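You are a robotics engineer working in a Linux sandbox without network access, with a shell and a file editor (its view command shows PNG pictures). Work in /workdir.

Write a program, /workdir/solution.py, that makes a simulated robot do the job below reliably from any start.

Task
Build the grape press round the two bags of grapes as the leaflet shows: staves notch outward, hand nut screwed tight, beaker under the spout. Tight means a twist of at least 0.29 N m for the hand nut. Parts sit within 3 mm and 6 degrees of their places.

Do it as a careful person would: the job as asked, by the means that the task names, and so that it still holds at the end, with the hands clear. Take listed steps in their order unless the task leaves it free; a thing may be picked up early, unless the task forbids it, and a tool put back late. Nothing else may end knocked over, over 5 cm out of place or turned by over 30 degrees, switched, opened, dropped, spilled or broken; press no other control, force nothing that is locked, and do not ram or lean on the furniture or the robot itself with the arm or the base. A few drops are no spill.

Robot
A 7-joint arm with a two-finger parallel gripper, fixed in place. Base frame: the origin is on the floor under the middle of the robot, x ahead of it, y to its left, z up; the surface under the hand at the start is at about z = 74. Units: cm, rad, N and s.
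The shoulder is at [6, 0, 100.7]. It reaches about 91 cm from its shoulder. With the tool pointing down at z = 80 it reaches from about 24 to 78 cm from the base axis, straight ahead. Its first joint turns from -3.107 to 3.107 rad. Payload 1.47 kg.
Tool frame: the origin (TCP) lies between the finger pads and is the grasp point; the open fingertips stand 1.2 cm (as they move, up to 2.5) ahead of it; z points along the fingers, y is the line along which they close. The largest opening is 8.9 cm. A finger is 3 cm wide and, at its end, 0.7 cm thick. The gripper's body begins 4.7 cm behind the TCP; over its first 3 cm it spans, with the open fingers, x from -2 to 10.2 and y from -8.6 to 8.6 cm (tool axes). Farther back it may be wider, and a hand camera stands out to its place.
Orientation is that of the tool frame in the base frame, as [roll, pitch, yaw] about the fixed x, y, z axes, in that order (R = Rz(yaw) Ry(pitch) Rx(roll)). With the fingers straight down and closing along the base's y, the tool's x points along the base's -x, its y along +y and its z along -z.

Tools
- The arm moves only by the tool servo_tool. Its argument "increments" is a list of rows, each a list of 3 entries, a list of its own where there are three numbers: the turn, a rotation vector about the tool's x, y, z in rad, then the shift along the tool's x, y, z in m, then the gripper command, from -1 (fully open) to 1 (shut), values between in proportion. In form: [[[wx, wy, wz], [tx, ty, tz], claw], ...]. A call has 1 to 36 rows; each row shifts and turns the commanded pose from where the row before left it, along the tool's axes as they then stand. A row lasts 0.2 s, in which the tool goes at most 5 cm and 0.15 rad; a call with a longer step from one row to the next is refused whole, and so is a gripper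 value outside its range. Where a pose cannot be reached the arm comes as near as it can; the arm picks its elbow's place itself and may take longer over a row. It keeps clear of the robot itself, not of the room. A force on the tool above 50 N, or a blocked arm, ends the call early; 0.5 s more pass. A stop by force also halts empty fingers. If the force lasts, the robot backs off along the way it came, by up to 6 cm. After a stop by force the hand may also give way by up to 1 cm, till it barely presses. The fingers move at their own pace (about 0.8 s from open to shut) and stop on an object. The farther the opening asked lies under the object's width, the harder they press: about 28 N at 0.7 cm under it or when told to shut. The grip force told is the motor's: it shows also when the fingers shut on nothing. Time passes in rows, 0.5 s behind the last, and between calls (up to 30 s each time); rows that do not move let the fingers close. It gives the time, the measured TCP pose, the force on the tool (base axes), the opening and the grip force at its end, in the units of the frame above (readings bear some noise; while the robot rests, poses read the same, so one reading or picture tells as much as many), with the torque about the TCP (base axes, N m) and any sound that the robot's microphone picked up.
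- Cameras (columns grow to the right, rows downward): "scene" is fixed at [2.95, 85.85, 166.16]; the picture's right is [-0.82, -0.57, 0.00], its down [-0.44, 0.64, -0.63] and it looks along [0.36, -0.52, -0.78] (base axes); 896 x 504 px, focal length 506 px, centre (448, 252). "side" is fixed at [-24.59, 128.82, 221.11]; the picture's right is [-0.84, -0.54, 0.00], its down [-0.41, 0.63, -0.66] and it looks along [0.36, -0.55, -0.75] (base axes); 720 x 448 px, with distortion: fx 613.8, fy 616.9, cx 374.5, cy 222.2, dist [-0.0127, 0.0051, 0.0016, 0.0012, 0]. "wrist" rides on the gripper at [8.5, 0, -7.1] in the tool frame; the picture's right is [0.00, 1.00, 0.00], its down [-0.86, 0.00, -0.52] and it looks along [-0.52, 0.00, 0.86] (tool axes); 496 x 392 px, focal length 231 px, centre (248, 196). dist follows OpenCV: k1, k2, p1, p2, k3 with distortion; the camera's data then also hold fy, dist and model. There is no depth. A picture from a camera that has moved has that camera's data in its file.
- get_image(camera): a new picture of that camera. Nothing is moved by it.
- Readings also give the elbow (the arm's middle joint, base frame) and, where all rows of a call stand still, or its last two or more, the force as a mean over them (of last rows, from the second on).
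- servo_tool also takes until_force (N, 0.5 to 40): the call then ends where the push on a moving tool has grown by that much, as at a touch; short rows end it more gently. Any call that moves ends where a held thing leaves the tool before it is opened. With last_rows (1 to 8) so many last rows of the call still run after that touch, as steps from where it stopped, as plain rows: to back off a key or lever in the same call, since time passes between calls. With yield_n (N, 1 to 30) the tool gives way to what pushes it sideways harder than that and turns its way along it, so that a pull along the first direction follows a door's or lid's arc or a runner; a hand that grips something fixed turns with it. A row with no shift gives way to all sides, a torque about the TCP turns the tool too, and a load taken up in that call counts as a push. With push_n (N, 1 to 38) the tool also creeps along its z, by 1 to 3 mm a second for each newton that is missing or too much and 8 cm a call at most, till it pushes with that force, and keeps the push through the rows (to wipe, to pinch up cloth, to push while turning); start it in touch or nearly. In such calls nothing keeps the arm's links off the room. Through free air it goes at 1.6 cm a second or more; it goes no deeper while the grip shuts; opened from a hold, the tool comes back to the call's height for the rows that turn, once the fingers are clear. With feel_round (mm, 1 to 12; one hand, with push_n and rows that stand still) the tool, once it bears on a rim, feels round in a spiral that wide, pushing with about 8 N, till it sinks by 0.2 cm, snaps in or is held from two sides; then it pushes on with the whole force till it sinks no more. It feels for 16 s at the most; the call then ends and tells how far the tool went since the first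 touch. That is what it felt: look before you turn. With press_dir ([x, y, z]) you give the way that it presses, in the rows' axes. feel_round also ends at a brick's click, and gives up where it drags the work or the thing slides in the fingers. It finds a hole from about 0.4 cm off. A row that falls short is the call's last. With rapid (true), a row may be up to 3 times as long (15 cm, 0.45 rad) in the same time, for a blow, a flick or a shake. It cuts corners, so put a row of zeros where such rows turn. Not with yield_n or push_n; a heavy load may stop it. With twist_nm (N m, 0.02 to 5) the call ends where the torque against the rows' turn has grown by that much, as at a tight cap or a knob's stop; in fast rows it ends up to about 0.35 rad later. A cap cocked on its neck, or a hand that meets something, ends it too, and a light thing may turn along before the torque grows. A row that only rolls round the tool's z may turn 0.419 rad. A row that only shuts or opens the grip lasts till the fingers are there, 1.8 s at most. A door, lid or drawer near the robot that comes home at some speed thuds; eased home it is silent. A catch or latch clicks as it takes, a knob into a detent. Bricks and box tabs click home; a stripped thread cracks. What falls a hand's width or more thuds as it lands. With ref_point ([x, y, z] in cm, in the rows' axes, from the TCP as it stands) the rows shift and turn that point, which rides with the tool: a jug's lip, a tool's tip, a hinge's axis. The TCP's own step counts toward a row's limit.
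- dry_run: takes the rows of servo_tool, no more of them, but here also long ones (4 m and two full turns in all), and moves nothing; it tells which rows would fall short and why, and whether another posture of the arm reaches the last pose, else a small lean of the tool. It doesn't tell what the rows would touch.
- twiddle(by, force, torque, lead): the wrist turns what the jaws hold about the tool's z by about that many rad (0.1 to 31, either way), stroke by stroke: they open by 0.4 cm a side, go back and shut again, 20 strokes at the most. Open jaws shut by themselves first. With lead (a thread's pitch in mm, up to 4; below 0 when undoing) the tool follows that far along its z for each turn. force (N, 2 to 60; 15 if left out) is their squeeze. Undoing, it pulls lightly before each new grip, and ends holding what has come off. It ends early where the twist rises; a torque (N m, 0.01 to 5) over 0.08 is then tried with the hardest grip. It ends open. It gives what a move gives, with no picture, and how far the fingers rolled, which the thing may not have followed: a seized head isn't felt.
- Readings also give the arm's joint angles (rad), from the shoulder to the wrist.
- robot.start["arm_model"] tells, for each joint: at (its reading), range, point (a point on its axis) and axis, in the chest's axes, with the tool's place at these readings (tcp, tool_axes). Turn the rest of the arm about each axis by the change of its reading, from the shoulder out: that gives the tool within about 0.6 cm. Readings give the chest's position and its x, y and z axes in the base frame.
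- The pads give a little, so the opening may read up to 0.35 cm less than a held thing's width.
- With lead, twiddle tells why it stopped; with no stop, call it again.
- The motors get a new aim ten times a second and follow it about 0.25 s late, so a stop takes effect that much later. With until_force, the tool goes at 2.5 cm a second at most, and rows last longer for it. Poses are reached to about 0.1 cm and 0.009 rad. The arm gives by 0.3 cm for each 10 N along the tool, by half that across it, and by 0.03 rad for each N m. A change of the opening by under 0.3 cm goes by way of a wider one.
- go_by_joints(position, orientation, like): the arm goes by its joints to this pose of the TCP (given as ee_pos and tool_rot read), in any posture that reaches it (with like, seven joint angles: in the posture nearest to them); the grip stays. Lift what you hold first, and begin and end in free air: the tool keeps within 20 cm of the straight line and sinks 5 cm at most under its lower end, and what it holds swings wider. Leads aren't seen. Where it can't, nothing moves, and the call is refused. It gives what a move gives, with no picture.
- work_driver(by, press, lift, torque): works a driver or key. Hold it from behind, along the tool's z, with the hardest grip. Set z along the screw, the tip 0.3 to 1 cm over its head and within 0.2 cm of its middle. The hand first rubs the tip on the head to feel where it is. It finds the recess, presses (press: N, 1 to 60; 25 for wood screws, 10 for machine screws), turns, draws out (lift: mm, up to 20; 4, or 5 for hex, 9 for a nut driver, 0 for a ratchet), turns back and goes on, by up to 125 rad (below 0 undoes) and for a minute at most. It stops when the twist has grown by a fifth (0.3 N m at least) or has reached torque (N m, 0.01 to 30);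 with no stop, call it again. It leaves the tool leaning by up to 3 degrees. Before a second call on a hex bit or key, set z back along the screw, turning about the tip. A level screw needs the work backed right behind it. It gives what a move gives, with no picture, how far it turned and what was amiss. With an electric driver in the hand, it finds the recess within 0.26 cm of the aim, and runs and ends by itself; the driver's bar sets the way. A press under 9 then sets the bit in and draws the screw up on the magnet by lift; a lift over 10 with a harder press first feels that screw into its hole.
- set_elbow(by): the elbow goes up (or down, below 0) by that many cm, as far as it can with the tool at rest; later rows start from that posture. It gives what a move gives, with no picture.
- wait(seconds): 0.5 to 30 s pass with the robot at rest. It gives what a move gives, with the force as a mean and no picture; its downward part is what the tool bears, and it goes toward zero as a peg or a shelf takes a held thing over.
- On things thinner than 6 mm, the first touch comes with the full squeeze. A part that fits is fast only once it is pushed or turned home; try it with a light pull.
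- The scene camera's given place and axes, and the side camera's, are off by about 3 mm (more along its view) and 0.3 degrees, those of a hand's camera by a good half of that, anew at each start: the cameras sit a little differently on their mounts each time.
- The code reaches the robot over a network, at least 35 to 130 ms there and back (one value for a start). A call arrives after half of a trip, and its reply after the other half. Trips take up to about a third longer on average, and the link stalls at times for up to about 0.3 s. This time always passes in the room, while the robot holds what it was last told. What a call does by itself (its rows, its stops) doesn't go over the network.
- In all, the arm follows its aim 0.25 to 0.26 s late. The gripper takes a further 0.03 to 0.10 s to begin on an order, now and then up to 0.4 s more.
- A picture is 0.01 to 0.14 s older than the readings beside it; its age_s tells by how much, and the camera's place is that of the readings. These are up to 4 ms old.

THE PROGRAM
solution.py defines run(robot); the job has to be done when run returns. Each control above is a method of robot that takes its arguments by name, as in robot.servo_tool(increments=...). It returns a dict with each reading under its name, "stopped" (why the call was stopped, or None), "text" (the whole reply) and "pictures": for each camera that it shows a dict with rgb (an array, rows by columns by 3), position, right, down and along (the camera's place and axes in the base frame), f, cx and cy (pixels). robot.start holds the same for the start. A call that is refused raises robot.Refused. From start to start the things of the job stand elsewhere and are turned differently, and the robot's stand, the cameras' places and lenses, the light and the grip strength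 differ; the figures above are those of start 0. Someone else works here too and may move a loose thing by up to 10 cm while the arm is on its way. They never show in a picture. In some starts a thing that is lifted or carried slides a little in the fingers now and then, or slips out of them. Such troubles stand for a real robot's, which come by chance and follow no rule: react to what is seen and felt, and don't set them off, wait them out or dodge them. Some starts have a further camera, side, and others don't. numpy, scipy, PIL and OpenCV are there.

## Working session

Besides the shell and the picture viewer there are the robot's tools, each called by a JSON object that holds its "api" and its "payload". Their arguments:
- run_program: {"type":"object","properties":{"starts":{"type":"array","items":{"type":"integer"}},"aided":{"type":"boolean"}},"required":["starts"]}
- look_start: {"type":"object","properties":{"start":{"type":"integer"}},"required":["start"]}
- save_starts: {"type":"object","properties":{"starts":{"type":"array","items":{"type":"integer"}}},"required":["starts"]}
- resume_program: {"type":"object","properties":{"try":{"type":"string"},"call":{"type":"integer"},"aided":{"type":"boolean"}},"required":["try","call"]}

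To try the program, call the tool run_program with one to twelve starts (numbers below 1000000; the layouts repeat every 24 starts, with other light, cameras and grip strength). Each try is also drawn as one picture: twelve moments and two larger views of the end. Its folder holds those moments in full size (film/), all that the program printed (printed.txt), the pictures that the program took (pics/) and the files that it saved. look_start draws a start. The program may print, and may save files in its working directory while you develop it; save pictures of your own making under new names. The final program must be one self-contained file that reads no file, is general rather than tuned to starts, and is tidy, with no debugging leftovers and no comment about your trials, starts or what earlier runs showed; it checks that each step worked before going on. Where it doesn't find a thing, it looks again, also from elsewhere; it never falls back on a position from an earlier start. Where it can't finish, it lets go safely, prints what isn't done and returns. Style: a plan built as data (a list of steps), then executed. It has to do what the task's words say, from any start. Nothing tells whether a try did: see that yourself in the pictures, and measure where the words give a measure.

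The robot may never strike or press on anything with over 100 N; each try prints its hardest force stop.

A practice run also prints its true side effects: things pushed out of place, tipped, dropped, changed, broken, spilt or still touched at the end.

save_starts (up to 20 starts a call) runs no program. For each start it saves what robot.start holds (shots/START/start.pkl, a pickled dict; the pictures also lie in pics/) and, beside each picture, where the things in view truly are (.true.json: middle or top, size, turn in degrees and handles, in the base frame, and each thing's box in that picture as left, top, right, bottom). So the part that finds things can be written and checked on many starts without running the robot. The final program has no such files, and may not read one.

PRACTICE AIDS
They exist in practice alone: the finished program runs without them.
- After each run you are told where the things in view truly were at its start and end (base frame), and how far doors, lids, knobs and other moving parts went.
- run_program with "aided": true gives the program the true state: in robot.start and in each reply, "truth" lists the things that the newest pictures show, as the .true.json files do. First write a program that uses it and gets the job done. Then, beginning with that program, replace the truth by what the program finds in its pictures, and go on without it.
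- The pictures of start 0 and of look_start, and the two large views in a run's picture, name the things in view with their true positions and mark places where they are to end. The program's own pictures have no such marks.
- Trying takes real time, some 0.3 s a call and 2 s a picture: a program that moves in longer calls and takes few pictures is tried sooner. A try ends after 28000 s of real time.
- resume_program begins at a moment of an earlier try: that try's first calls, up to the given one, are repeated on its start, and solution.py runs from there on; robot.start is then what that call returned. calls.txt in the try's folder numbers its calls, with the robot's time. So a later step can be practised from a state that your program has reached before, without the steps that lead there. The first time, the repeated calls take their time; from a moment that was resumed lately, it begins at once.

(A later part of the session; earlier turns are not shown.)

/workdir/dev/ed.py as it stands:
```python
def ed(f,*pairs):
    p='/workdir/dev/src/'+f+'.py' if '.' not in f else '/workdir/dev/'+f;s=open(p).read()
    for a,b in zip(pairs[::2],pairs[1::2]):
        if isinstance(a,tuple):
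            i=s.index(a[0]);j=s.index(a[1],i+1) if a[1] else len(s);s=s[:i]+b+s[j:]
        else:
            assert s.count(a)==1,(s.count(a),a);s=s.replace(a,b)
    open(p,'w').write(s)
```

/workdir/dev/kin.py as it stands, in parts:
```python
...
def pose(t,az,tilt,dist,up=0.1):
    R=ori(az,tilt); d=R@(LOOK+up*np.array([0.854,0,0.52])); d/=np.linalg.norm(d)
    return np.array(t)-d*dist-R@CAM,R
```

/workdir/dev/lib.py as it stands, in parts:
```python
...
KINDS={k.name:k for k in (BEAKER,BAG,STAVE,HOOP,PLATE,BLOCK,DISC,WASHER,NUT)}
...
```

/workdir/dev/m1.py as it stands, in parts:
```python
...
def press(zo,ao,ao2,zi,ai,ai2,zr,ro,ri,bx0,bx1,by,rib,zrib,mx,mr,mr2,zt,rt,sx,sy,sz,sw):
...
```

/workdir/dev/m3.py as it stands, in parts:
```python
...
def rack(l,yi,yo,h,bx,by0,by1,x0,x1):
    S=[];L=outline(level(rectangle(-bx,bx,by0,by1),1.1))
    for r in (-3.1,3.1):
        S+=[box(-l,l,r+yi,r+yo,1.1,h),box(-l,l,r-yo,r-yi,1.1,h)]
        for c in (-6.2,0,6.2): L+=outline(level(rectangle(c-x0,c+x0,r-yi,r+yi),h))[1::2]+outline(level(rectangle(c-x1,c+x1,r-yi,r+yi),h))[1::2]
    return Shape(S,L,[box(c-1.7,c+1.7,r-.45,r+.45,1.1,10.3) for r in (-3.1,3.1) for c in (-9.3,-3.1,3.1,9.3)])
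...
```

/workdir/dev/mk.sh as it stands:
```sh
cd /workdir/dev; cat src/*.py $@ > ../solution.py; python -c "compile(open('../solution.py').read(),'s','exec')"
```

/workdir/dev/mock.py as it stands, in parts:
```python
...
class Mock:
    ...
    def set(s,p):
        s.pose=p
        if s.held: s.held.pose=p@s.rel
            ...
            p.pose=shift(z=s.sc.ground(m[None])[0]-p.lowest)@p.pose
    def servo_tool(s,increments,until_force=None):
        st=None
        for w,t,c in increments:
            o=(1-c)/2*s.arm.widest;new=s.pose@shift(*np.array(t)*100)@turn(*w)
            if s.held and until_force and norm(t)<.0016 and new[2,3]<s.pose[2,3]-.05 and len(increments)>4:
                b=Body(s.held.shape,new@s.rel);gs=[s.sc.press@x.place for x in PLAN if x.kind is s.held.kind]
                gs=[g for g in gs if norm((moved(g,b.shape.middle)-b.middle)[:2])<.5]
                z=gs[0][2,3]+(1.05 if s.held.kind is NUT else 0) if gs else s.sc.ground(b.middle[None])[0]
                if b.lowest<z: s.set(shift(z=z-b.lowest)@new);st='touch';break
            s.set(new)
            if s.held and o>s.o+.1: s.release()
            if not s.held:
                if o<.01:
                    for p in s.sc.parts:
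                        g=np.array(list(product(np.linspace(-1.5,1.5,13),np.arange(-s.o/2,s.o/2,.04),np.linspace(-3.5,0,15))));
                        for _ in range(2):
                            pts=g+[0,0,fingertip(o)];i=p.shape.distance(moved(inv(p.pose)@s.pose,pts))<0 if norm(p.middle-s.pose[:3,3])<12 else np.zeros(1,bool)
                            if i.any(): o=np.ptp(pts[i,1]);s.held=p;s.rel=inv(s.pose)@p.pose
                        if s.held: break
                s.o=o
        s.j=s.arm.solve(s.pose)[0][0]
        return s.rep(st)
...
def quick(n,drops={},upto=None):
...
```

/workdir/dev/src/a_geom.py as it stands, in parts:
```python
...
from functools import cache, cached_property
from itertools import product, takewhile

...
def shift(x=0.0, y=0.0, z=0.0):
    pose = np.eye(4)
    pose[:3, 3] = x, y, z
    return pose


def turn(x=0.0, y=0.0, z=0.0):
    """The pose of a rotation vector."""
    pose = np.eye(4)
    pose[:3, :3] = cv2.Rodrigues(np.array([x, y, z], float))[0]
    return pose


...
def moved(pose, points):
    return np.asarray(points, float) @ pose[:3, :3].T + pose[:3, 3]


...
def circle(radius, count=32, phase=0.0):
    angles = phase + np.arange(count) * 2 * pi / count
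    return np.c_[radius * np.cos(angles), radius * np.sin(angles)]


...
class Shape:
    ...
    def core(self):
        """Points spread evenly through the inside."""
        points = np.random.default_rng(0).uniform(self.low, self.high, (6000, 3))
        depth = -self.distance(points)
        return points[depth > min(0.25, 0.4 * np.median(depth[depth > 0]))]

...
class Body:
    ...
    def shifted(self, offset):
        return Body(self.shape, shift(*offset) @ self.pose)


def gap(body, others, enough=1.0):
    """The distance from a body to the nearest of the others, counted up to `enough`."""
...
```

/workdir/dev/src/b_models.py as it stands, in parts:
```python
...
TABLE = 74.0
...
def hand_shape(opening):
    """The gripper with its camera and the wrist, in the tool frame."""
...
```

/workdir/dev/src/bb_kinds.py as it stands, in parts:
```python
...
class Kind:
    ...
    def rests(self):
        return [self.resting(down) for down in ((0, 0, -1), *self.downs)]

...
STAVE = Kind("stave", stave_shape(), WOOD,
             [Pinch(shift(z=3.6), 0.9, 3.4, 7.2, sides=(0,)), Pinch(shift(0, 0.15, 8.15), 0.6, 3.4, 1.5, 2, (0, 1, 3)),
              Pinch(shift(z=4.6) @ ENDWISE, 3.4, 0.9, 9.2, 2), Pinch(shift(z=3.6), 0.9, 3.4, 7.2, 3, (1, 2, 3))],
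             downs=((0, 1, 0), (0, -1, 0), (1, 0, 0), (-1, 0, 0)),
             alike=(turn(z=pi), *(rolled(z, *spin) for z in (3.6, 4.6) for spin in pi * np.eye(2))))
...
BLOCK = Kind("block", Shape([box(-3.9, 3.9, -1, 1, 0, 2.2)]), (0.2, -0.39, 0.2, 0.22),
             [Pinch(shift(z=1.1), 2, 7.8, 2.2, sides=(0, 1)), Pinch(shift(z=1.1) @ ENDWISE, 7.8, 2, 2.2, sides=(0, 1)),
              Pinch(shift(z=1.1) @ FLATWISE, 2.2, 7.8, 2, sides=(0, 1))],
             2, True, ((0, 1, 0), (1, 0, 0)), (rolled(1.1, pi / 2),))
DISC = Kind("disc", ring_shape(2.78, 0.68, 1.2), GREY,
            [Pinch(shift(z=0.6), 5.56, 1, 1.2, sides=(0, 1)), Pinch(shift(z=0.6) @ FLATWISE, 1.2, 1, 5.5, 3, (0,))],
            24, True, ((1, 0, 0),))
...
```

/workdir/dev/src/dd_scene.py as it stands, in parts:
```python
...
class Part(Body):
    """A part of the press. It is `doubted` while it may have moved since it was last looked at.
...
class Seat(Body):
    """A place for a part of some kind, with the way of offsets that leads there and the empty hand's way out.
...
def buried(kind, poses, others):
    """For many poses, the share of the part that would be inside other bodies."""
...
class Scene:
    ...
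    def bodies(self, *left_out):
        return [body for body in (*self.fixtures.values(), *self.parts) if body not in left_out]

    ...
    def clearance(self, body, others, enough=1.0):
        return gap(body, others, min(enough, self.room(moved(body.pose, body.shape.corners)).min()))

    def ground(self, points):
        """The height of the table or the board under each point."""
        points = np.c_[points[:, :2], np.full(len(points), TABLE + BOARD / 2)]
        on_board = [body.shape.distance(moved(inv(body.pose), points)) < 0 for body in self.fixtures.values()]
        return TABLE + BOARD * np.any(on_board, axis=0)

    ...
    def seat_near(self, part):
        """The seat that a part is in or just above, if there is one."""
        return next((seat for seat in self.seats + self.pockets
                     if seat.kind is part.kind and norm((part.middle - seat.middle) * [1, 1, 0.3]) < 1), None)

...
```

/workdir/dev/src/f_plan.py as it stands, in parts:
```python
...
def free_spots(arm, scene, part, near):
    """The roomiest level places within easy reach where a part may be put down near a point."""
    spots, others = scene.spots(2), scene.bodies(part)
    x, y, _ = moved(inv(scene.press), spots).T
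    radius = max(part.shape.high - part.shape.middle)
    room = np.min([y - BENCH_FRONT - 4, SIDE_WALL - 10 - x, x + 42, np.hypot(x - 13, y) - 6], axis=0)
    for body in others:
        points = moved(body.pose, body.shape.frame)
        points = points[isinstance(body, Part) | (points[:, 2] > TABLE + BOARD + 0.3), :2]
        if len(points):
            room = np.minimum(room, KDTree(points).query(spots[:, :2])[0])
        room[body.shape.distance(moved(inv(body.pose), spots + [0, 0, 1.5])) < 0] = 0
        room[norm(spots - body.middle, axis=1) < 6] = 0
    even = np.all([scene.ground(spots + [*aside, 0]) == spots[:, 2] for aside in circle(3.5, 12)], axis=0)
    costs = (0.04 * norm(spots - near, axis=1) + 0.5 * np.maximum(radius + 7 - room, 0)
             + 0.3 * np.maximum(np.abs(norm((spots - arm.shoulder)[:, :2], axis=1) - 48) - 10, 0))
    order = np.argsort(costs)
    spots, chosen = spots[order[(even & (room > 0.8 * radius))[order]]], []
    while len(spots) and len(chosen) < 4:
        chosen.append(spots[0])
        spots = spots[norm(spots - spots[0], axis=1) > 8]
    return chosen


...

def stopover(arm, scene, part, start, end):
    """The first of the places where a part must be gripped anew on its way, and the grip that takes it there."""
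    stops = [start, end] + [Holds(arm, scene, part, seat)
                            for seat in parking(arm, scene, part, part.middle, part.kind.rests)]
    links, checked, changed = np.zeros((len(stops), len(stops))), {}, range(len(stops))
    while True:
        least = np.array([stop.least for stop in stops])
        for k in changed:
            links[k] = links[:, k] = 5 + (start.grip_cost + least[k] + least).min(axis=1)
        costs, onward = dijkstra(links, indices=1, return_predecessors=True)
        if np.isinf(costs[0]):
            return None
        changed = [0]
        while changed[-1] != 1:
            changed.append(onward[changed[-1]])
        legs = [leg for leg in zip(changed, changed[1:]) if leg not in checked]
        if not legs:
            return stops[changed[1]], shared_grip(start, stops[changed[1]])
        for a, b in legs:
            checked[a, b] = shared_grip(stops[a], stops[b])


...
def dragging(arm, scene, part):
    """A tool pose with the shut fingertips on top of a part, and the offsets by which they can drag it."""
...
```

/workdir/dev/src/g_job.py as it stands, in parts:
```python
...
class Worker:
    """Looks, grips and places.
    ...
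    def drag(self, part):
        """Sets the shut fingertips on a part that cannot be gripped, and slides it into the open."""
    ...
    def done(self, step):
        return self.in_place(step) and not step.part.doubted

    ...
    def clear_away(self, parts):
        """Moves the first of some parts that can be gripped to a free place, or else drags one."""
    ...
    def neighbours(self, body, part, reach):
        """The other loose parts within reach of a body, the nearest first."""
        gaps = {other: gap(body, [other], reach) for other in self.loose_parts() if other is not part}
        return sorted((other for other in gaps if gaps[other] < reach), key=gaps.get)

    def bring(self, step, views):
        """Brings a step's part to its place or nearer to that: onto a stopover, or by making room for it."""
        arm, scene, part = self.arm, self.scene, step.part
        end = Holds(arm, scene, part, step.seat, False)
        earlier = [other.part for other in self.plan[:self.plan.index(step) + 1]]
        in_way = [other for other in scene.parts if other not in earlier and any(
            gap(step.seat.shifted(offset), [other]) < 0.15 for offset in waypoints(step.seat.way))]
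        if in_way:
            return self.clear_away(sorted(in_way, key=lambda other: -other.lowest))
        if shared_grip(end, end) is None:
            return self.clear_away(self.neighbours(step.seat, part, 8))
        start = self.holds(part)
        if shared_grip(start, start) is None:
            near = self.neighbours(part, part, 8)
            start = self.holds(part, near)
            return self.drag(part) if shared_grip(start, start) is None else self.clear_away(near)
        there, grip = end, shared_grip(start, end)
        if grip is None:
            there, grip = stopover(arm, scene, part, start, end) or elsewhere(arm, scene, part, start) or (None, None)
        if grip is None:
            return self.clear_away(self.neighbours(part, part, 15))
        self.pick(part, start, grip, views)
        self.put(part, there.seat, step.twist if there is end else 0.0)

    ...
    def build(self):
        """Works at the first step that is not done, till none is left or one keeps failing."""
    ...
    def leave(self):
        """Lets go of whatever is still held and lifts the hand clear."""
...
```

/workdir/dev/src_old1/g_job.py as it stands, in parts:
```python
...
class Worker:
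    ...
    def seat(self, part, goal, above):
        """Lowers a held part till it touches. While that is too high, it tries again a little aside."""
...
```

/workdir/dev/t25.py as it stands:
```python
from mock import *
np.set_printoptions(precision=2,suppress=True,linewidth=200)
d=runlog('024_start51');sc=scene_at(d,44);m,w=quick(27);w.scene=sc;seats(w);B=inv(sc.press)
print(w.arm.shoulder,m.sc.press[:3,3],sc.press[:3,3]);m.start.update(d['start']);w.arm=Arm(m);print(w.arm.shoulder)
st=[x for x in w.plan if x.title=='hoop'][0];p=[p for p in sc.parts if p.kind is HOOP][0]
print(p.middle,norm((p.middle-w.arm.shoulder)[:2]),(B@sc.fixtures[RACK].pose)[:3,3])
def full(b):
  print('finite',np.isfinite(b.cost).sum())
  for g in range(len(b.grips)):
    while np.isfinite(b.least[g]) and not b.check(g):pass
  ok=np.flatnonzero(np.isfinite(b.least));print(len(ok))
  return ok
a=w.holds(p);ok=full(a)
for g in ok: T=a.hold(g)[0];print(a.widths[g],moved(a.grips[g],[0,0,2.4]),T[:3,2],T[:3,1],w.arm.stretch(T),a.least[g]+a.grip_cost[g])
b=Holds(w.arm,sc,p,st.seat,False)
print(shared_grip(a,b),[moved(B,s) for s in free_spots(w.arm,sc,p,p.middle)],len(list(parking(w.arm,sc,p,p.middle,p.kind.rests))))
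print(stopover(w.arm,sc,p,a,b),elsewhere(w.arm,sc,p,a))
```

```bash
cd /workdir/dev; export OMP_NUM_THREADS=1 OPENBLAS_NUM_THREADS=1; head -30 src/a_geom.py; python - <<'E'
from ed import ed
ed('f_plan',("    even = np.all([scene.ground","def stopover"),'''    even, wide = (np.mean([scene.ground(spots + [*aside, 0]) == spots[:, 2] for aside in circle(reach, 12)], axis=0)
                  for reach in (3.5, radius))
    costs = (0.04 * norm(spots - near, axis=1) + 0.5 * np.maximum(radius + 7 - room, 0) - 3 * wide
             + 0.3 * np.maximum(np.abs(norm((spots - arm.shoulder)[:, :2], axis=1) - 48) - 10, 0))
    order = np.argsort(costs + np.random.normal(0, 0.1, len(costs)))
    spots = spots[order[((even == 1) & (room > 0.8 * radius))[order]]]
    while len(spots):
        yield spots[0]
        spots = spots[norm(spots - spots[0], axis=1) > 7]


def parking(arm, scene, part, near, rests):
    """Seats near a point where a part may be put down. Staves may go into the rack."""
    others = [other for other in scene.parts if other is not part]
    strays = [other for other in others if not scene.seat_near(other)]
    for pocket in sorted(scene.pockets, key=lambda pocket: norm(pocket.middle - near)):
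        if part.kind is STAVE and gap(pocket, others) > 0.5 and gap(pocket, strays, 4) > 3:
            for side in (0, pi):
                yield Seat(STAVE, pocket.pose @ turn(z=side), pocket.way)

    def steady(seat):
        below = seat.lowest - scene.ground(moved(seat.pose, seat.shape.corners))
        return (below.min() > -0.1 and np.mean(below < 0.1) > 0.75
                and gap(seat.shifted((0, 0, 1)), scene.bodies(part)) > 0.9)

    spots, first = list(free_spots(arm, scene, part, near)), np.random.uniform(0, pi / 4)
    for rest in rests:
        yaws = first + np.arange(0, 2 * pi / (part.kind.folds if abs(rest[2, 2]) > 0.999 else 1) - 0.01, pi / 4)
        groups = ([*filter(steady, (Seat(part.kind, shift(*spot) @ turn(z=yaw) @ rest, ((0, 0, 5), (0, 0, 3)))
                                    for yaw in yaws))] for spot in spots)
        for group in islice(filter(None, groups), 4):
            yield from group


''','"""The roomiest level places within easy reach where a part may be put down near a point."""','"""Level places where a part may be put down near a point, the roomiest within easy reach first."""')
ed('a_geom','from itertools import ','from itertools import islice, ')
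ed('g_job','''            return self.clear_away(self.neighbours(part, part, 15))
''','''            near = self.neighbours(part, part, 15)
            return self.clear_away(near) if near and step.attempts % 2 else self.drag(part)
''')
E
grep -n "import" src/a_geom.py; sed -i '/^for g in ok: T=a.hold/d' t25.py; cat >> t25.py <<'E'
r=stopover(w.arm,sc,p,a,b);print(B@r[0].seat.pose)
t=time.time();T,way=dragging(w.arm,sc,p);print(time.time()-t,B@T,(way@B[:3,:3].T))
E
python t25.py
```

```text
"""Builds the grape press round the two bags of grapes, in the order of the leaflet.

Every part has a small solid model. Its pose is found by laying the model's edges over
pictures from the hand camera: before it is gripped, while it is held and after it is placed.
Units are cm, rad, N and s; a pose is a 4 x 4 matrix in the robot's base frame.
"""
from copy import copy
from dataclasses import dataclass
from functools import cache, cached_property
from itertools import product, takewhile

import cv2
import numpy as np
from numpy import pi
from numpy.linalg import inv, norm
from scipy.sparse.csgraph import dijkstra
from scipy.spatial import ConvexHull, KDTree
from scipy.spatial.transform import Rotation

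# ---------------------------------------------------------------- poses and solids

SIGHTS = np.array([[np.cos(up) * np.cos(a), np.cos(up) * np.sin(a), np.sin(up)]
                   for up in np.radians(np.arange(-80, 81, 20))
                   for a in np.linspace(0, 2 * pi, round(4 + 14 * np.cos(up)), endpoint=False) + 0.1])


def shift(x=0.0, y=0.0, z=0.0):
    pose = np.eye(4)
    pose[:3, 3] = x, y, z
    return pose
7:from copy import copy
8:from dataclasses import dataclass
9:from functools import cache, cached_property
10:from itertools import islice, product, takewhile
12:import cv2
13:import numpy as np
14:from numpy import pi
15:from numpy.linalg import inv, norm
16:from scipy.sparse.csgraph import dijkstra
17:from scipy.spatial import ConvexHull, KDTree
18:from scipy.spatial.transform import Rotation
[  5.99   0.01 100.7 ] [56.49 22.83 74.  ] [56.48 22.82 74.  ]
[  6.01  -0.   100.71]
[62.52 59.93 75.92] 82.36617230674987 [-27.41 -13.25  -0.01]
finite 136
54
None [array([-22.  ,   6.  ,   1.09]), array([36. , -8. ,  1.1]), array([28. ,  8. ,  1.1]), array([-18.  ,  -0.  ,   1.09]), array([-28.  ,   2.  ,   1.09]), array([ 24. , -12. ,   1.1]), array([42., 20., -0.]), array([ 50., -12.,  -0.]), array([-12.,  12.,  -0.]), array([-28.  ,  14.  ,  -0.01]), array([34., 18., -0.]), array([-6., 16., -0.]), array([42., 28., -0.]), array([48., 16., -0.]), array([-28.,  22.,  -0.]), array([-20.,  14.,  -0.]), array([-34.  ,   6.  ,   1.09]), array([34., 26., -0.]), array([48., 24., -0.]), array([-34.  ,  18.  ,  -0.01]), array([-32.,  28.,  -0.]), array([-24.,  28.,  -0.])] 9
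(<lib.Holds object at 0x7fdccbd21590>, np.int64(1722)) (<lib.Holds object at 0x7fdcce86f7a0>, np.int64(1722))
[[ -0.75  -0.66  -0.   -20.  ]
 [  0.66  -0.75  -0.    -0.  ]
 [  0.    -0.     1.     1.09]
 [  0.     0.     0.     1.  ]]
6.83085036277771 [[  0.46   0.87  -0.16 -31.31]
 [  0.82  -0.36   0.45   8.93]
 [  0.33  -0.33  -0.88   6.  ]
 [  0.     0.     0.     1.  ]] [[ 0.  0.  0.]
 [ 1.  1. -0.]
 [ 2.  1. -0.]]
```

```bash
cd /workdir/dev; export OMP_NUM_THREADS=1 OPENBLAS_NUM_THREADS=1; python - <<'E'
from ed import ed
ed('mock.py',"""    def servo_tool(s,increments,until_force=None):
        st=None
        for w,t,c in increments:
            o=(1-c)/2*s.arm.widest;new=s.pose@shift(*np.array(t)*100)@turn(*w)
""","""    def servo_tool(s,increments,until_force=None,push_n=None,press_dir=None):
        st=None
        if push_n:
            h=Body(hand_shape(0.0),s.pose);s.dr=getattr(s,'dr',None) or min(s.sc.parts,key=lambda p:gap(h,[p]))
        else: s.dr=None
        for w,t,c in increments:
            o=(1-c)/2*s.arm.widest;new=s.pose@shift(*np.array(t)*100)@turn(*w)
            if push_n:
                p=s.dr;p.pose=shift(*(new-s.pose)[:2,3])@p.pose;p.pose=shift(z=s.sc.ground(moved(p.pose,p.shape.core[:40])).max()-p.lowest)@p.pose
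            if o<.01 and s.o<.01 and not s.held: s.set(new);continue
""")
E
cat > fuzz.py <<'E'
from mock import *
np.set_printoptions(precision=1,suppress=True,linewidth=200)
def place(m,p,c,sd,R,rests):
    for _ in range(300):
        xy=c[:2]+R.normal(0,sd,2);q=Part(p.kind,shift(*xy,TABLE)@turn(z=R.uniform(0,7))@rests[R.integers(len(rests))])
        g=m.sc.ground(moved(q.pose,q.shape.corners));l=moved(inv(m.sc.press),q.middle)
        if np.mean(g==g.max())<.7 or l[1]<-22 or not -48<l[0]<62: continue
        q.pose=shift(z=g.max()-TABLE)@q.pose
        if m.sc.clearance(q.shifted((0,0,.2)),m.sc.bodies(p))>0.05 and buried(q.kind,q.pose[None],m.sc.bodies(p))[0]==0:
            NOTE.append(f'{p.kind.name}@{l}up{(inv(m.sc.press)@q.pose)[2,:3]}');return q.pose
    return place(m,p,c,sd*1.5,R,rests)
for seed in range(int(sys.argv[1]),int(sys.argv[2]),int(sys.argv[3]) if len(sys.argv)>3 else 1):
    n=24+seed%24;R=np.random.default_rng(seed);NOTE=[];t=time.time();np.random.seed(seed)
    def dropper(m):
        p=m.held;u=R.choice([0,R.uniform(0,1)]);r=p.kind.rests
        if p.kind is STAVE: r=r[1:3]
        if p.kind in (BLOCK,DISC): r=r[:-1]
        return place(m,p,p.middle*(1-u)+m.sc.press[:3,3]*u,4,R,r)
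    names=[k for k in KINDS if k!='plate']
    m,w=quick(n,{k:dropper for k in R.choice(names,4,replace=False)})
    for p in R.choice([p for p in m.sc.parts if p.kind is not STAVE],2,replace=False):
        i=m.sc.parts.index(p);p.pose=place(m,p,p.middle,5,R,p.kind.rests[:1]);w.scene.parts[i].pose=p.pose
    NOTE.append('|')
    import io,contextlib,collections
    dr=Worker.drag;w.drag=lambda p:(NOTE.append('DRAG '+p.kind.name),dr(w,p))
    o=io.StringIO()
    with contextlib.redirect_stdout(o):
        try: w.build();w.leave()
        except Exception: print(traceback.format_exc())
    un=[s.title for s in w.plan if not w.done(s)]
    print(seed,n,'FAIL '+un[0] if un else 'ok',m.n,'cpu',round(time.time()-t),*(NOTE if un or o.getvalue() else [x for x in NOTE if 'DRAG' in x]),dict(collections.Counter(o.getvalue().splitlines())) or '',flush=True)
E
timeout 280 python fuzz.py 0 2 > /tmp/f0.txt 2>&1 & timeout 280 python fuzz.py 3 5 > /tmp/f1.txt 2>&1; wait; cat /tmp/f0.txt /tmp/f1.txt
```

```text
0 24 ok 512 cpu 57 hand nut@[30.8  8.3  1.3]up[ 0. -0.  1.] disc@[ 31.1 -15.3   0.6]up[-0. -0.  1.] | stave@[-8.2 -3.   0.5]up[ 0. -1.  0.] half plate@[36.4 -0.8  2.1]up[ 0.  1. -0.] block@[ 14.2 -13.2   1.1]up[-0. -0.  1.] washer@[51.  -5.7  0.3]up[-0. -0.  1.] {'stave 1: the part slipped out of the fingers': 1, 'half plate 1: the part slipped out of the fingers': 1, 'block 1: the part slipped out of the fingers': 1, 'washer: the part slipped out of the fingers': 1}
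3 27 FAIL half plate 1 721 cpu 148 disc@[  3.5 -17.9   0.6]up[0. 0. 1.] half plate@[21.6 -2.   1.3]up[ 0. -0.  1.] | beaker@[ 48.5 -18.2   2.6]up[-1.  0. -0.] bag@[19.3  6.5  2.9]up[0. 0. 1.] stave@[-21.1  -4.7   0.5]up[0. 1. 0.] half plate@[30.2 -6.1  1.4]up[-0.   0.7 -0.7] DRAG half plate DRAG half plate DRAG half plate DRAG half plate DRAG half plate DRAG half plate DRAG half plate DRAG half plate DRAG half plate DRAG half plate DRAG half plate DRAG half plate DRAG half plate DRAG half plate DRAG half plate DRAG half plate DRAG half plate DRAG half plate DRAG half plate DRAG half plate DRAG half plate {'beaker under the spout: the part slipped out of the fingers': 1, 'bag 1: the part slipped out of the fingers': 1, 'stave 1: the part slipped out of the fingers': 1, 'half plate 1: the part slipped out of the fingers': 1}
4 28 FAIL half plate 1 669 cpu 82 disc@[  6.9 -15.4   0.6]up[-0.  0.  1.] beaker@[ 46.4 -21.8   2.3]up[-0. -0.  1.] | half plate@[ 9.1 -5.7  1.3]up[-0.  0. -1.] {'half plate 1: the part slipped out of the fingers': 1}
```

```bash
cd /workdir/dev; export OMP_NUM_THREADS=1 OPENBLAS_NUM_THREADS=1; sed -i "s/\*(NOTE if un or o.getvalue() else \[x for x in NOTE if 'DRAG' in x\]),dict(collections.Counter(o.getvalue().splitlines())) or ''/*[f'{a}x{b}' if b>1 else a for a,b in collections.Counter(NOTE).items() if un or 'DRAG' in a],dict(collections.Counter(l for l in o.getvalue().splitlines() if 'slipped' not in l)) or ''/" fuzz.py
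sh mk.sh debug.py; nohup nice python fuzz.py 5 60 2 > /tmp/f0.txt 2>&1 &
cd /workdir/dev; export OMP_NUM_THREADS=1 OPENBLAS_NUM_THREADS=1; nohup nice python fuzz.py 6 60 2 > /tmp/f1.txt 2>&1 &
```

```text
(no output)
```

{"api": "run_program", "payload": {"starts": [56,57,58,59,60,61,62,63], "aided": true}}

```text
start 56: the program ran to its end; ended at 1208 s after 645 calls; force stops 0; side effects: none; picture: runs/025_start56/film.png
truly, at the start (base frame, cm): juice beaker middle [37.4, -23.5, 76.3], turned 125.0 degrees; bag of grapes middle [65.7, 11.4, 76.9], turned 102.0 degrees; half round plate middle [53.9, 2.0, 76.4], turned -90.0 degrees; press block middle [66.6, -11.6, 75.1], turned 92.0 degrees; bag of grapes middle [55.4, -21.1, 76.9], turned 170.0 degrees; half round plate middle [47.2, 1.8, 76.4], turned -93.0 degrees; press block middle [37.3, 14.1, 75.1], turned -167.0 degrees; basket stave middle [37.8, 64.4, 79.7], turned -87.0 degrees; basket stave middle [38.1, 58.2, 79.7], turned -87.0 degrees; basket stave middle [38.5, 52.0, 79.7], turned -87.0 degrees; basket stave middle [38.9, 45.8, 79.7], turned -87.0 degrees; basket stave middle [43.9, 64.7, 79.7], turned -87.0 degrees; basket stave middle [44.3, 58.6, 79.7], turned -87.0 degrees; basket stave middle [44.7, 52.4, 79.7], turned -87.0 degrees; basket stave middle [45.1, 46.2, 79.7], turned -87.0 degrees; basket hoop middle [62.2, 59.9, 75.9], turned -74.0 degrees
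truly, at the end (base frame, cm): juice beaker middle [51.4, 16.4, 77.5], turned 94.0 degrees; bag of grapes middle [54.2, 27.9, 84.1], turned -91.0 degrees; half round plate middle [54.5, 27.8, 88.3], turned -90.0 degrees; press block middle [51.5, 29.9, 90.7], turned 180.0 degrees; bag of grapes middle [48.8, 27.9, 84.1], turned 91.0 degrees; half round plate middle [48.8, 27.9, 88.3], turned 90.0 degrees; press block middle [51.5, 26.1, 90.7], turned 180.0 degrees; basket stave middle [47.6, 31.7, 85.8], turned -135.0 degrees; basket stave middle [55.3, 31.7, 85.8], turned 135.0 degrees; basket stave middle [55.4, 24.0, 85.8], turned 45.0 degrees; basket stave middle [47.6, 24.0, 85.8], turned -45.0 degrees; basket stave middle [51.5, 33.3, 85.8], turned -180.0 degrees; basket stave middle [57.0, 27.8, 85.8], turned 90.0 degrees; basket stave middle [51.5, 22.4, 85.8], turned 0.0 degrees; basket stave middle [46.0, 27.8, 85.8], turned -90.0 degrees; basket hoop middle [51.5, 27.9, 89.2], turned 90.0 degrees

start 57: the program ran to its end; ended at 1255 s after 669 calls; force stops 0; side effects: none; picture: runs/025_start57/film.png
truly, at the start (base frame, cm): juice beaker middle [33.9, -36.1, 77.4], turned 0.0 degrees; bag of grapes middle [45.1, -27.9, 76.7], turned -39.0 degrees; half round plate middle [25.3, -20.9, 76.4], turned -128.0 degrees; press block middle [26.0, -10.6, 75.1], turned -161.0 degrees; bag of grapes middle [40.3, -49.4, 76.9], turned 136.0 degrees; half round plate middle [22.2, -40.6, 76.4], turned 0.0 degrees; press block middle [44.7, -39.8, 76.0], turned 141.0 degrees; basket stave middle [70.1, 24.1, 79.7], turned -141.0 degrees; basket stave middle [65.3, 20.2, 79.7], turned -141.0 degrees; basket stave middle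 [60.5, 16.3, 79.7], turned -141.0 degrees; basket stave middle [55.7, 12.4, 79.7], turned -141.0 degrees; basket stave middle [74.0, 19.3, 79.7], turned -141.0 degrees; basket stave middle [69.2, 15.4, 79.7], turned -141.0 degrees; basket stave middle [64.4, 11.5, 79.7], turned -141.0 degrees; basket stave middle [59.6, 7.6, 79.7], turned -141.0 degrees; basket hoop middle [71.1, -2.2, 75.9], turned 37.0 degrees
truly, at the end (base frame, cm): juice beaker middle [44.5, -21.4, 77.5], turned -64.0 degrees; bag of grapes middle [54.4, -15.2, 84.1], turned -134.0 degrees; half round plate middle [54.6, -15.3, 88.3], turned -135.0 degrees; press block middle [54.0, -11.9, 90.7], turned -45.0 degrees; bag of grapes middle [50.7, -11.3, 84.1], turned 46.0 degrees; half round plate middle [50.6, -11.3, 88.3], turned 45.0 degrees; press block middle [51.3, -14.5, 90.7], turned 135.0 degrees; basket stave middle [52.5, -7.8, 85.8], turned 180.0 degrees; basket stave middle [58.0, -13.2, 85.8], turned 90.0 degrees; basket stave middle [52.6, -18.7, 85.8], turned 0.0 degrees; basket stave middle [47.1, -13.2, 85.8], turned -90.0 degrees; basket stave middle [56.4, -9.4, 85.8], turned 135.0 degrees; basket stave middle [56.4, -17.1, 85.8], turned 45.0 degrees; basket stave middle [48.7, -17.1, 85.8], turned -45.0 degrees; basket stave middle [48.7, -9.4, 85.8], turned -135.0 degrees; basket hoop middle [52.5, -13.3, 89.2], turned 45.0 degrees

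start 58: the program ran to its end; ended at 1222 s after 660 calls; force stops 0; side effects: none; picture: runs/025_start58/film.png
truly, at the start (base frame, cm): juice beaker middle [31.9, -26.6, 76.3], turned -46.0 degrees; bag of grapes middle [18.6, -58.7, 76.9], turned -30.0 degrees; half round plate middle [42.9, -65.5, 75.3], turned 63.0 degrees; press block middle [46.4, -38.9, 75.1], turned -41.0 degrees; bag of grapes middle [60.1, -45.7, 76.9], turned 45.0 degrees; half round plate middle [21.0, -45.8, 76.4], turned -113.0 degrees; press block middle [27.1, -53.7, 76.2], turned -135.0 degrees; basket stave middle [74.4, 8.0, 79.7], turned -129.0 degrees; basket stave middle [70.5, 3.2, 79.7], turned -129.0 degrees; basket stave middle [66.6, -1.7, 79.7], turned -129.0 degrees; basket stave middle [62.8, -6.5, 79.7], turned -129.0 degrees; basket stave middle [79.2, 4.1, 79.7], turned -129.0 degrees; basket stave middle [75.4, -0.7, 79.7], turned -129.0 degrees; basket stave middle [71.5, -5.6, 79.7], turned -129.0 degrees; basket stave middle [67.6, -10.4, 79.7], turned -129.0 degrees; basket hoop middle [91.1, -2.4, 75.9], turned 58.0 degrees
truly, at the end (base frame, cm): juice beaker middle [51.5, -35.4, 77.5], turned -119.0 degrees; bag of grapes middle [57.8, -25.4, 84.1], turned 46.0 degrees; half round plate middle [61.7, -29.3, 88.3], turned -135.0 degrees; press block middle [58.4, -28.7, 90.7], turned 135.0 degrees; bag of grapes middle [61.5, -29.3, 84.1], turned -137.0 degrees; half round plate middle [57.7, -25.4, 88.3], turned 45.0 degrees; press block middle [61.0, -26.0, 90.7], turned -45.0 degrees; basket stave middle [59.6, -21.9, 85.8], turned -180.0 degrees; basket stave middle [65.1, -27.4, 85.8], turned 90.0 degrees;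 basket stave middle [59.6, -32.8, 85.8], turned 0.0 degrees; basket stave middle [54.2, -27.4, 85.8], turned -90.0 degrees; basket stave middle [63.5, -23.5, 85.8], turned 135.0 degrees; basket stave middle [63.5, -31.2, 85.8], turned 45.0 degrees; basket stave middle [55.8, -31.2, 85.8], turned -45.0 degrees; basket stave middle [55.8, -23.5, 85.8], turned -135.0 degrees; basket hoop middle [59.6, -27.4, 89.2], turned 45.0 degrees

start 59: the program ran to its end; ended at 1225 s after 669 calls; force stops 0; side effects: none; picture: runs/025_start59/film.png
truly, at the start (base frame, cm): juice beaker middle [62.7, 7.4, 76.9], turned 23.0 degrees; bag of grapes middle [32.5, 23.4, 76.9], turned 24.0 degrees; half round plate middle [77.8, 25.2, 75.3], turned -47.0 degrees; press block middle [23.9, 30.3, 75.1], turned -20.0 degrees; bag of grapes middle [60.5, 32.7, 78.0], turned 154.0 degrees; half round plate middle [59.8, 17.4, 76.4], turned -126.0 degrees; press block middle [71.9, 31.2, 75.7], turned -153.0 degrees; basket stave middle [-1.1, 59.0, 79.7], turned -34.0 degrees; basket stave middle [4.0, 55.5, 79.7], turned -34.0 degrees; basket stave middle [9.1, 52.0, 79.7], turned -34.0 degrees; basket stave middle [14.3, 48.6, 79.7], turned -34.0 degrees; basket stave middle [2.3, 64.1, 79.7], turned -34.0 degrees; basket stave middle [7.5, 60.6, 79.7], turned -34.0 degrees; basket stave middle [12.6, 57.2, 79.7], turned -34.0 degrees; basket stave middle [17.7, 53.7, 79.7], turned -34.0 degrees; basket hoop middle [22.8, 66.3, 75.9], turned -29.0 degrees
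truly, at the end (base frame, cm): juice beaker middle [42.3, 37.5, 77.5], turned 41.0 degrees; bag of grapes middle [36.4, 47.4, 84.1], turned -45.0 degrees; half round plate middle [32.5, 43.5, 88.3], turned 135.0 degrees; press block middle [35.8, 44.2, 90.7], turned 47.0 degrees; bag of grapes middle [32.5, 43.6, 84.1], turned 136.0 degrees; half round plate middle [36.5, 47.6, 88.3], turned -45.0 degrees; press block middle [33.1, 46.8, 90.7], turned -135.0 degrees; basket stave middle [29.0, 45.5, 85.8], turned -90.0 degrees; basket stave middle [34.4, 50.9, 85.8], turned 180.0 degrees; basket stave middle [39.9, 45.5, 85.8], turned 90.0 degrees; basket stave middle [34.4, 40.0, 85.8], turned 0.0 degrees; basket stave middle [30.6, 49.3, 85.8], turned -135.0 degrees; basket stave middle [38.3, 49.3, 85.8], turned 135.0 degrees; basket stave middle [38.3, 41.6, 85.8], turned 45.0 degrees; basket stave middle [30.6, 41.6, 85.8], turned -45.0 degrees; basket hoop middle [34.4, 45.5, 89.2], turned 135.0 degrees

start 60: the program ran to its end; ended at 1197 s after 629 calls; force stops 0; side effects: none; picture: runs/025_start60/film.png
truly, at the start (base frame, cm): juice beaker middle [26.8, -16.4, 76.3], turned -46.0 degrees; bag of grapes middle [59.6, -19.5, 78.0], turned 53.0 degrees; half round plate middle [51.6, 4.0, 76.4], turned 171.0 degrees; press block middle [63.5, -6.8, 75.1], turned 83.0 degrees; bag of grapes middle [33.7, -28.2, 76.9], turned 144.0 degrees; half round plate middle [49.8, -14.6, 76.4], turned -88.0 degrees; press block middle [40.2, -18.0, 76.2], turned -106.0 degrees; basket stave middle [34.5, 62.8, 79.7], turned -106.0 degrees; basket stave middle [32.7, 56.9, 79.7], turned -106.0 degrees; basket stave middle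 [30.9, 51.0, 79.7], turned -106.0 degrees; basket stave middle [29.2, 45.0, 79.7], turned -106.0 degrees; basket stave middle [40.4, 61.1, 79.7], turned -106.0 degrees; basket stave middle [38.6, 55.1, 79.7], turned -106.0 degrees; basket stave middle [36.9, 49.2, 79.7], turned -106.0 degrees; basket stave middle [35.1, 43.3, 79.7], turned -106.0 degrees; basket hoop middle [56.4, 55.6, 75.9], turned -61.0 degrees
truly, at the end (base frame, cm): juice beaker middle [46.5, 11.3, 77.5], turned -76.0 degrees; bag of grapes middle [49.2, 22.8, 84.1], turned -90.0 degrees; half round plate middle [49.4, 22.9, 88.3], turned -90.0 degrees; press block middle [46.5, 21.2, 90.7], turned 180.0 degrees; bag of grapes middle [43.8, 22.7, 84.1], turned 89.0 degrees; half round plate middle [43.7, 22.9, 88.3], turned 90.0 degrees; press block middle [46.5, 24.7, 90.7], turned 0.0 degrees; basket stave middle [42.6, 26.7, 85.8], turned -135.0 degrees; basket stave middle [50.3, 26.7, 85.8], turned 135.0 degrees; basket stave middle [50.3, 19.0, 85.8], turned 45.0 degrees; basket stave middle [42.6, 19.0, 85.8], turned -45.0 degrees; basket stave middle [46.5, 28.3, 85.8], turned -180.0 degrees; basket stave middle [51.9, 22.8, 85.8], turned 90.0 degrees; basket stave middle [46.5, 17.4, 85.8], turned 0.0 degrees; basket stave middle [41.0, 22.8, 85.8], turned -90.0 degrees; basket hoop middle [46.5, 22.8, 89.2], turned -90.0 degrees

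start 61: the program ran to its end; ended at 3814 s after 1363 calls; force stops 0; side effects: none; picture: runs/025_start61/film.png
truly, at the start (base frame, cm): juice beaker middle [37.4, -24.2, 76.9], turned 94.0 degrees; bag of grapes middle [59.4, -6.9, 78.0], turned 94.0 degrees; half round plate middle [32.5, 5.2, 75.9], turned -111.0 degrees; press block middle [43.9, 0.5, 76.2], turned 65.0 degrees; bag of grapes middle [37.5, -12.9, 78.0], turned 56.0 degrees; half round plate middle [69.6, -6.1, 75.3], turned -22.0 degrees; press block middle [63.0, 7.7, 75.7], turned 86.0 degrees; basket stave middle [39.5, 63.8, 79.7], turned -103.0 degrees; basket stave middle [38.1, 57.7, 79.7], turned -103.0 degrees; basket stave middle [36.8, 51.7, 79.7], turned -103.0 degrees; basket stave middle [35.4, 45.6, 79.7], turned -103.0 degrees; basket stave middle [45.6, 62.4, 79.7], turned -103.0 degrees; basket stave middle [44.2, 56.3, 79.7], turned -103.0 degrees; basket stave middle [42.8, 50.3, 79.7], turned -103.0 degrees; basket stave middle [41.4, 44.2, 79.7], turned -103.0 degrees; basket hoop middle [55.4, 47.5, 75.9], turned -121.0 degrees
truly, at the end (base frame, cm): juice beaker middle [51.6, 11.3, 77.5], turned 104.0 degrees; bag of grapes middle [54.2, 22.8, 84.1], turned -92.0 degrees; half round plate middle [4.4, 21.8, 6.7], turned 68.0 degrees; press block middle [43.9, 0.5, 76.2], turned 65.0 degrees; bag of grapes middle [48.8, 22.6, 84.1], turned 92.0 degrees; half round plate middle [54.4, 22.8, 88.3], turned -90.0 degrees; press block middle [63.0, 7.7, 75.7], turned 86.0 degrees; basket stave middle [47.6, 26.7, 85.8], turned -135.0 degrees; basket stave middle [55.4, 26.7, 85.8], turned 135.0 degrees; basket stave middle [55.4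, 19.0, 85.8], turned 45.0 degrees; basket stave middle [47.7, 19.0, 85.8], turned -45.0 degrees; basket stave middle [51.5, 28.3, 85.8], turned 180.0 degrees; basket stave middle [57.0, 22.8, 85.8], turned 90.0 degrees; basket stave middle [51.5, 17.4, 85.8], turned 0.0 degrees; basket stave middle [46.1, 22.8, 85.8], turned -90.0 degrees; basket hoop middle [51.5, 22.8, 89.2], turned -90.0 degrees

start 62: the program ran to its end; ended at 1165 s after 623 calls; force stops 0; side effects: none; picture: runs/025_start62/film.png
truly, at the start (base frame, cm): juice beaker middle [48.6, -4.2, 77.4], turned -84.0 degrees; bag of grapes middle [34.7, -8.5, 78.0], turned 3.0 degrees; half round plate middle [52.7, -16.7, 75.3], turned -43.0 degrees; press block middle [41.8, 11.9, 76.2], turned -114.0 degrees; bag of grapes middle [57.9, 1.5, 78.0], turned 131.0 degrees; half round plate middle [69.4, -2.0, 75.3], turned -70.0 degrees; press block middle [63.6, 20.8, 75.1], turned 87.0 degrees; basket stave middle [38.1, 67.8, 79.7], turned -88.0 degrees; basket stave middle [38.3, 61.6, 79.7], turned -88.0 degrees; basket stave middle [38.4, 55.4, 79.7], turned -88.0 degrees; basket stave middle [38.6, 49.2, 79.7], turned -88.0 degrees; basket stave middle [44.3, 67.9, 79.7], turned -88.0 degrees; basket stave middle [44.5, 61.7, 79.7], turned -88.0 degrees; basket stave middle [44.6, 55.5, 79.7], turned -88.0 degrees; basket stave middle [44.8, 49.4, 79.7], turned -88.0 degrees; basket hoop middle [64.6, 61.7, 75.9], turned 27.0 degrees
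truly, at the end (base frame, cm): juice beaker middle [51.4, 21.4, 77.5], turned -144.0 degrees; bag of grapes middle [48.8, 33.0, 84.1], turned 89.0 degrees; half round plate middle [48.7, 32.9, 88.3], turned 90.0 degrees; press block middle [51.5, 34.7, 90.7], turned 0.0 degrees; bag of grapes middle [54.2, 32.8, 84.1], turned -89.0 degrees; half round plate middle [54.4, 32.8, 88.3], turned -90.0 degrees; press block middle [51.5, 31.1, 90.7], turned -180.0 degrees; basket stave middle [47.7, 36.7, 85.8], turned -135.0 degrees; basket stave middle [55.3, 36.7, 85.8], turned 135.0 degrees; basket stave middle [55.4, 29.0, 85.8], turned 45.0 degrees; basket stave middle [47.7, 29.0, 85.8], turned -45.0 degrees; basket stave middle [51.5, 38.3, 85.8], turned 180.0 degrees; basket stave middle [56.9, 32.9, 85.8], turned 90.0 degrees; basket stave middle [51.5, 27.4, 85.8], turned 0.0 degrees; basket stave middle [46.0, 32.8, 85.8], turned -90.0 degrees; basket hoop middle [51.5, 32.8, 89.2], turned 90.0 degrees

start 63: the program ran to its end; ended at 1073 s after 592 calls; force stops 0; side effects: none; picture: runs/025_start63/film.png
truly, at the start (base frame, cm): juice beaker middle [27.8, -24.0, 76.3], turned -54.0 degrees; bag of grapes middle [58.7, -40.1, 76.9], turned -122.0 degrees; half round plate middle [36.0, -47.3, 76.4], turned -135.0 degrees; press block middle [41.9, -14.9, 75.1], turned -11.0 degrees; bag of grapes middle [38.0, -54.6, 78.0], turned 62.0 degrees; half round plate middle [22.1, -50.5, 76.4], turned 42.0 degrees; press block middle [13.3, -58.0, 75.1], turned 73.0 degrees; basket stave middle [68.7, 6.8, 79.7], turned -138.0 degrees; basket stave middle [64.1, 2.6, 79.7], turned -138.0 degrees; basket stave middle [59.4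, -1.5, 79.7], turned -138.0 degrees; basket stave middle [54.8, -5.6, 79.7], turned -138.0 degrees; basket stave middle [72.8, 2.1, 79.7], turned -138.0 degrees; basket stave middle [68.2, -2.0, 79.7], turned -138.0 degrees; basket stave middle [63.6, -6.1, 79.7], turned -138.0 degrees; basket stave middle [59.0, -10.3, 79.7], turned -138.0 degrees; basket hoop middle [79.8, -8.8, 75.9], turned 23.0 degrees
truly, at the end (base frame, cm): juice beaker middle [44.5, -35.5, 77.5], turned -128.0 degrees; bag of grapes middle [54.4, -29.3, 84.1], turned -134.0 degrees; half round plate middle [54.6, -29.5, 88.3], turned -135.0 degrees; press block middle [51.3, -28.7, 90.7], turned 135.0 degrees; bag of grapes middle [50.6, -25.5, 84.1], turned 45.0 degrees; half round plate middle [50.6, -25.5, 88.3], turned 45.0 degrees; press block middle [54.0, -26.0, 90.7], turned 135.0 degrees; basket stave middle [52.5, -21.9, 85.8], turned 180.0 degrees; basket stave middle [58.0, -27.4, 85.8], turned 90.0 degrees; basket stave middle [52.5, -32.8, 85.8], turned 0.0 degrees; basket stave middle [47.1, -27.4, 85.8], turned -90.0 degrees; basket stave middle [56.4, -23.5, 85.8], turned 135.0 degrees; basket stave middle [56.4, -31.3, 85.8], turned 45.0 degrees; basket stave middle [48.7, -31.2, 85.8], turned -45.0 degrees; basket stave middle [48.7, -23.5, 85.8], turned -135.0 degrees; basket hoop middle [52.6, -27.4, 89.2], turned 45.0 degrees
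```

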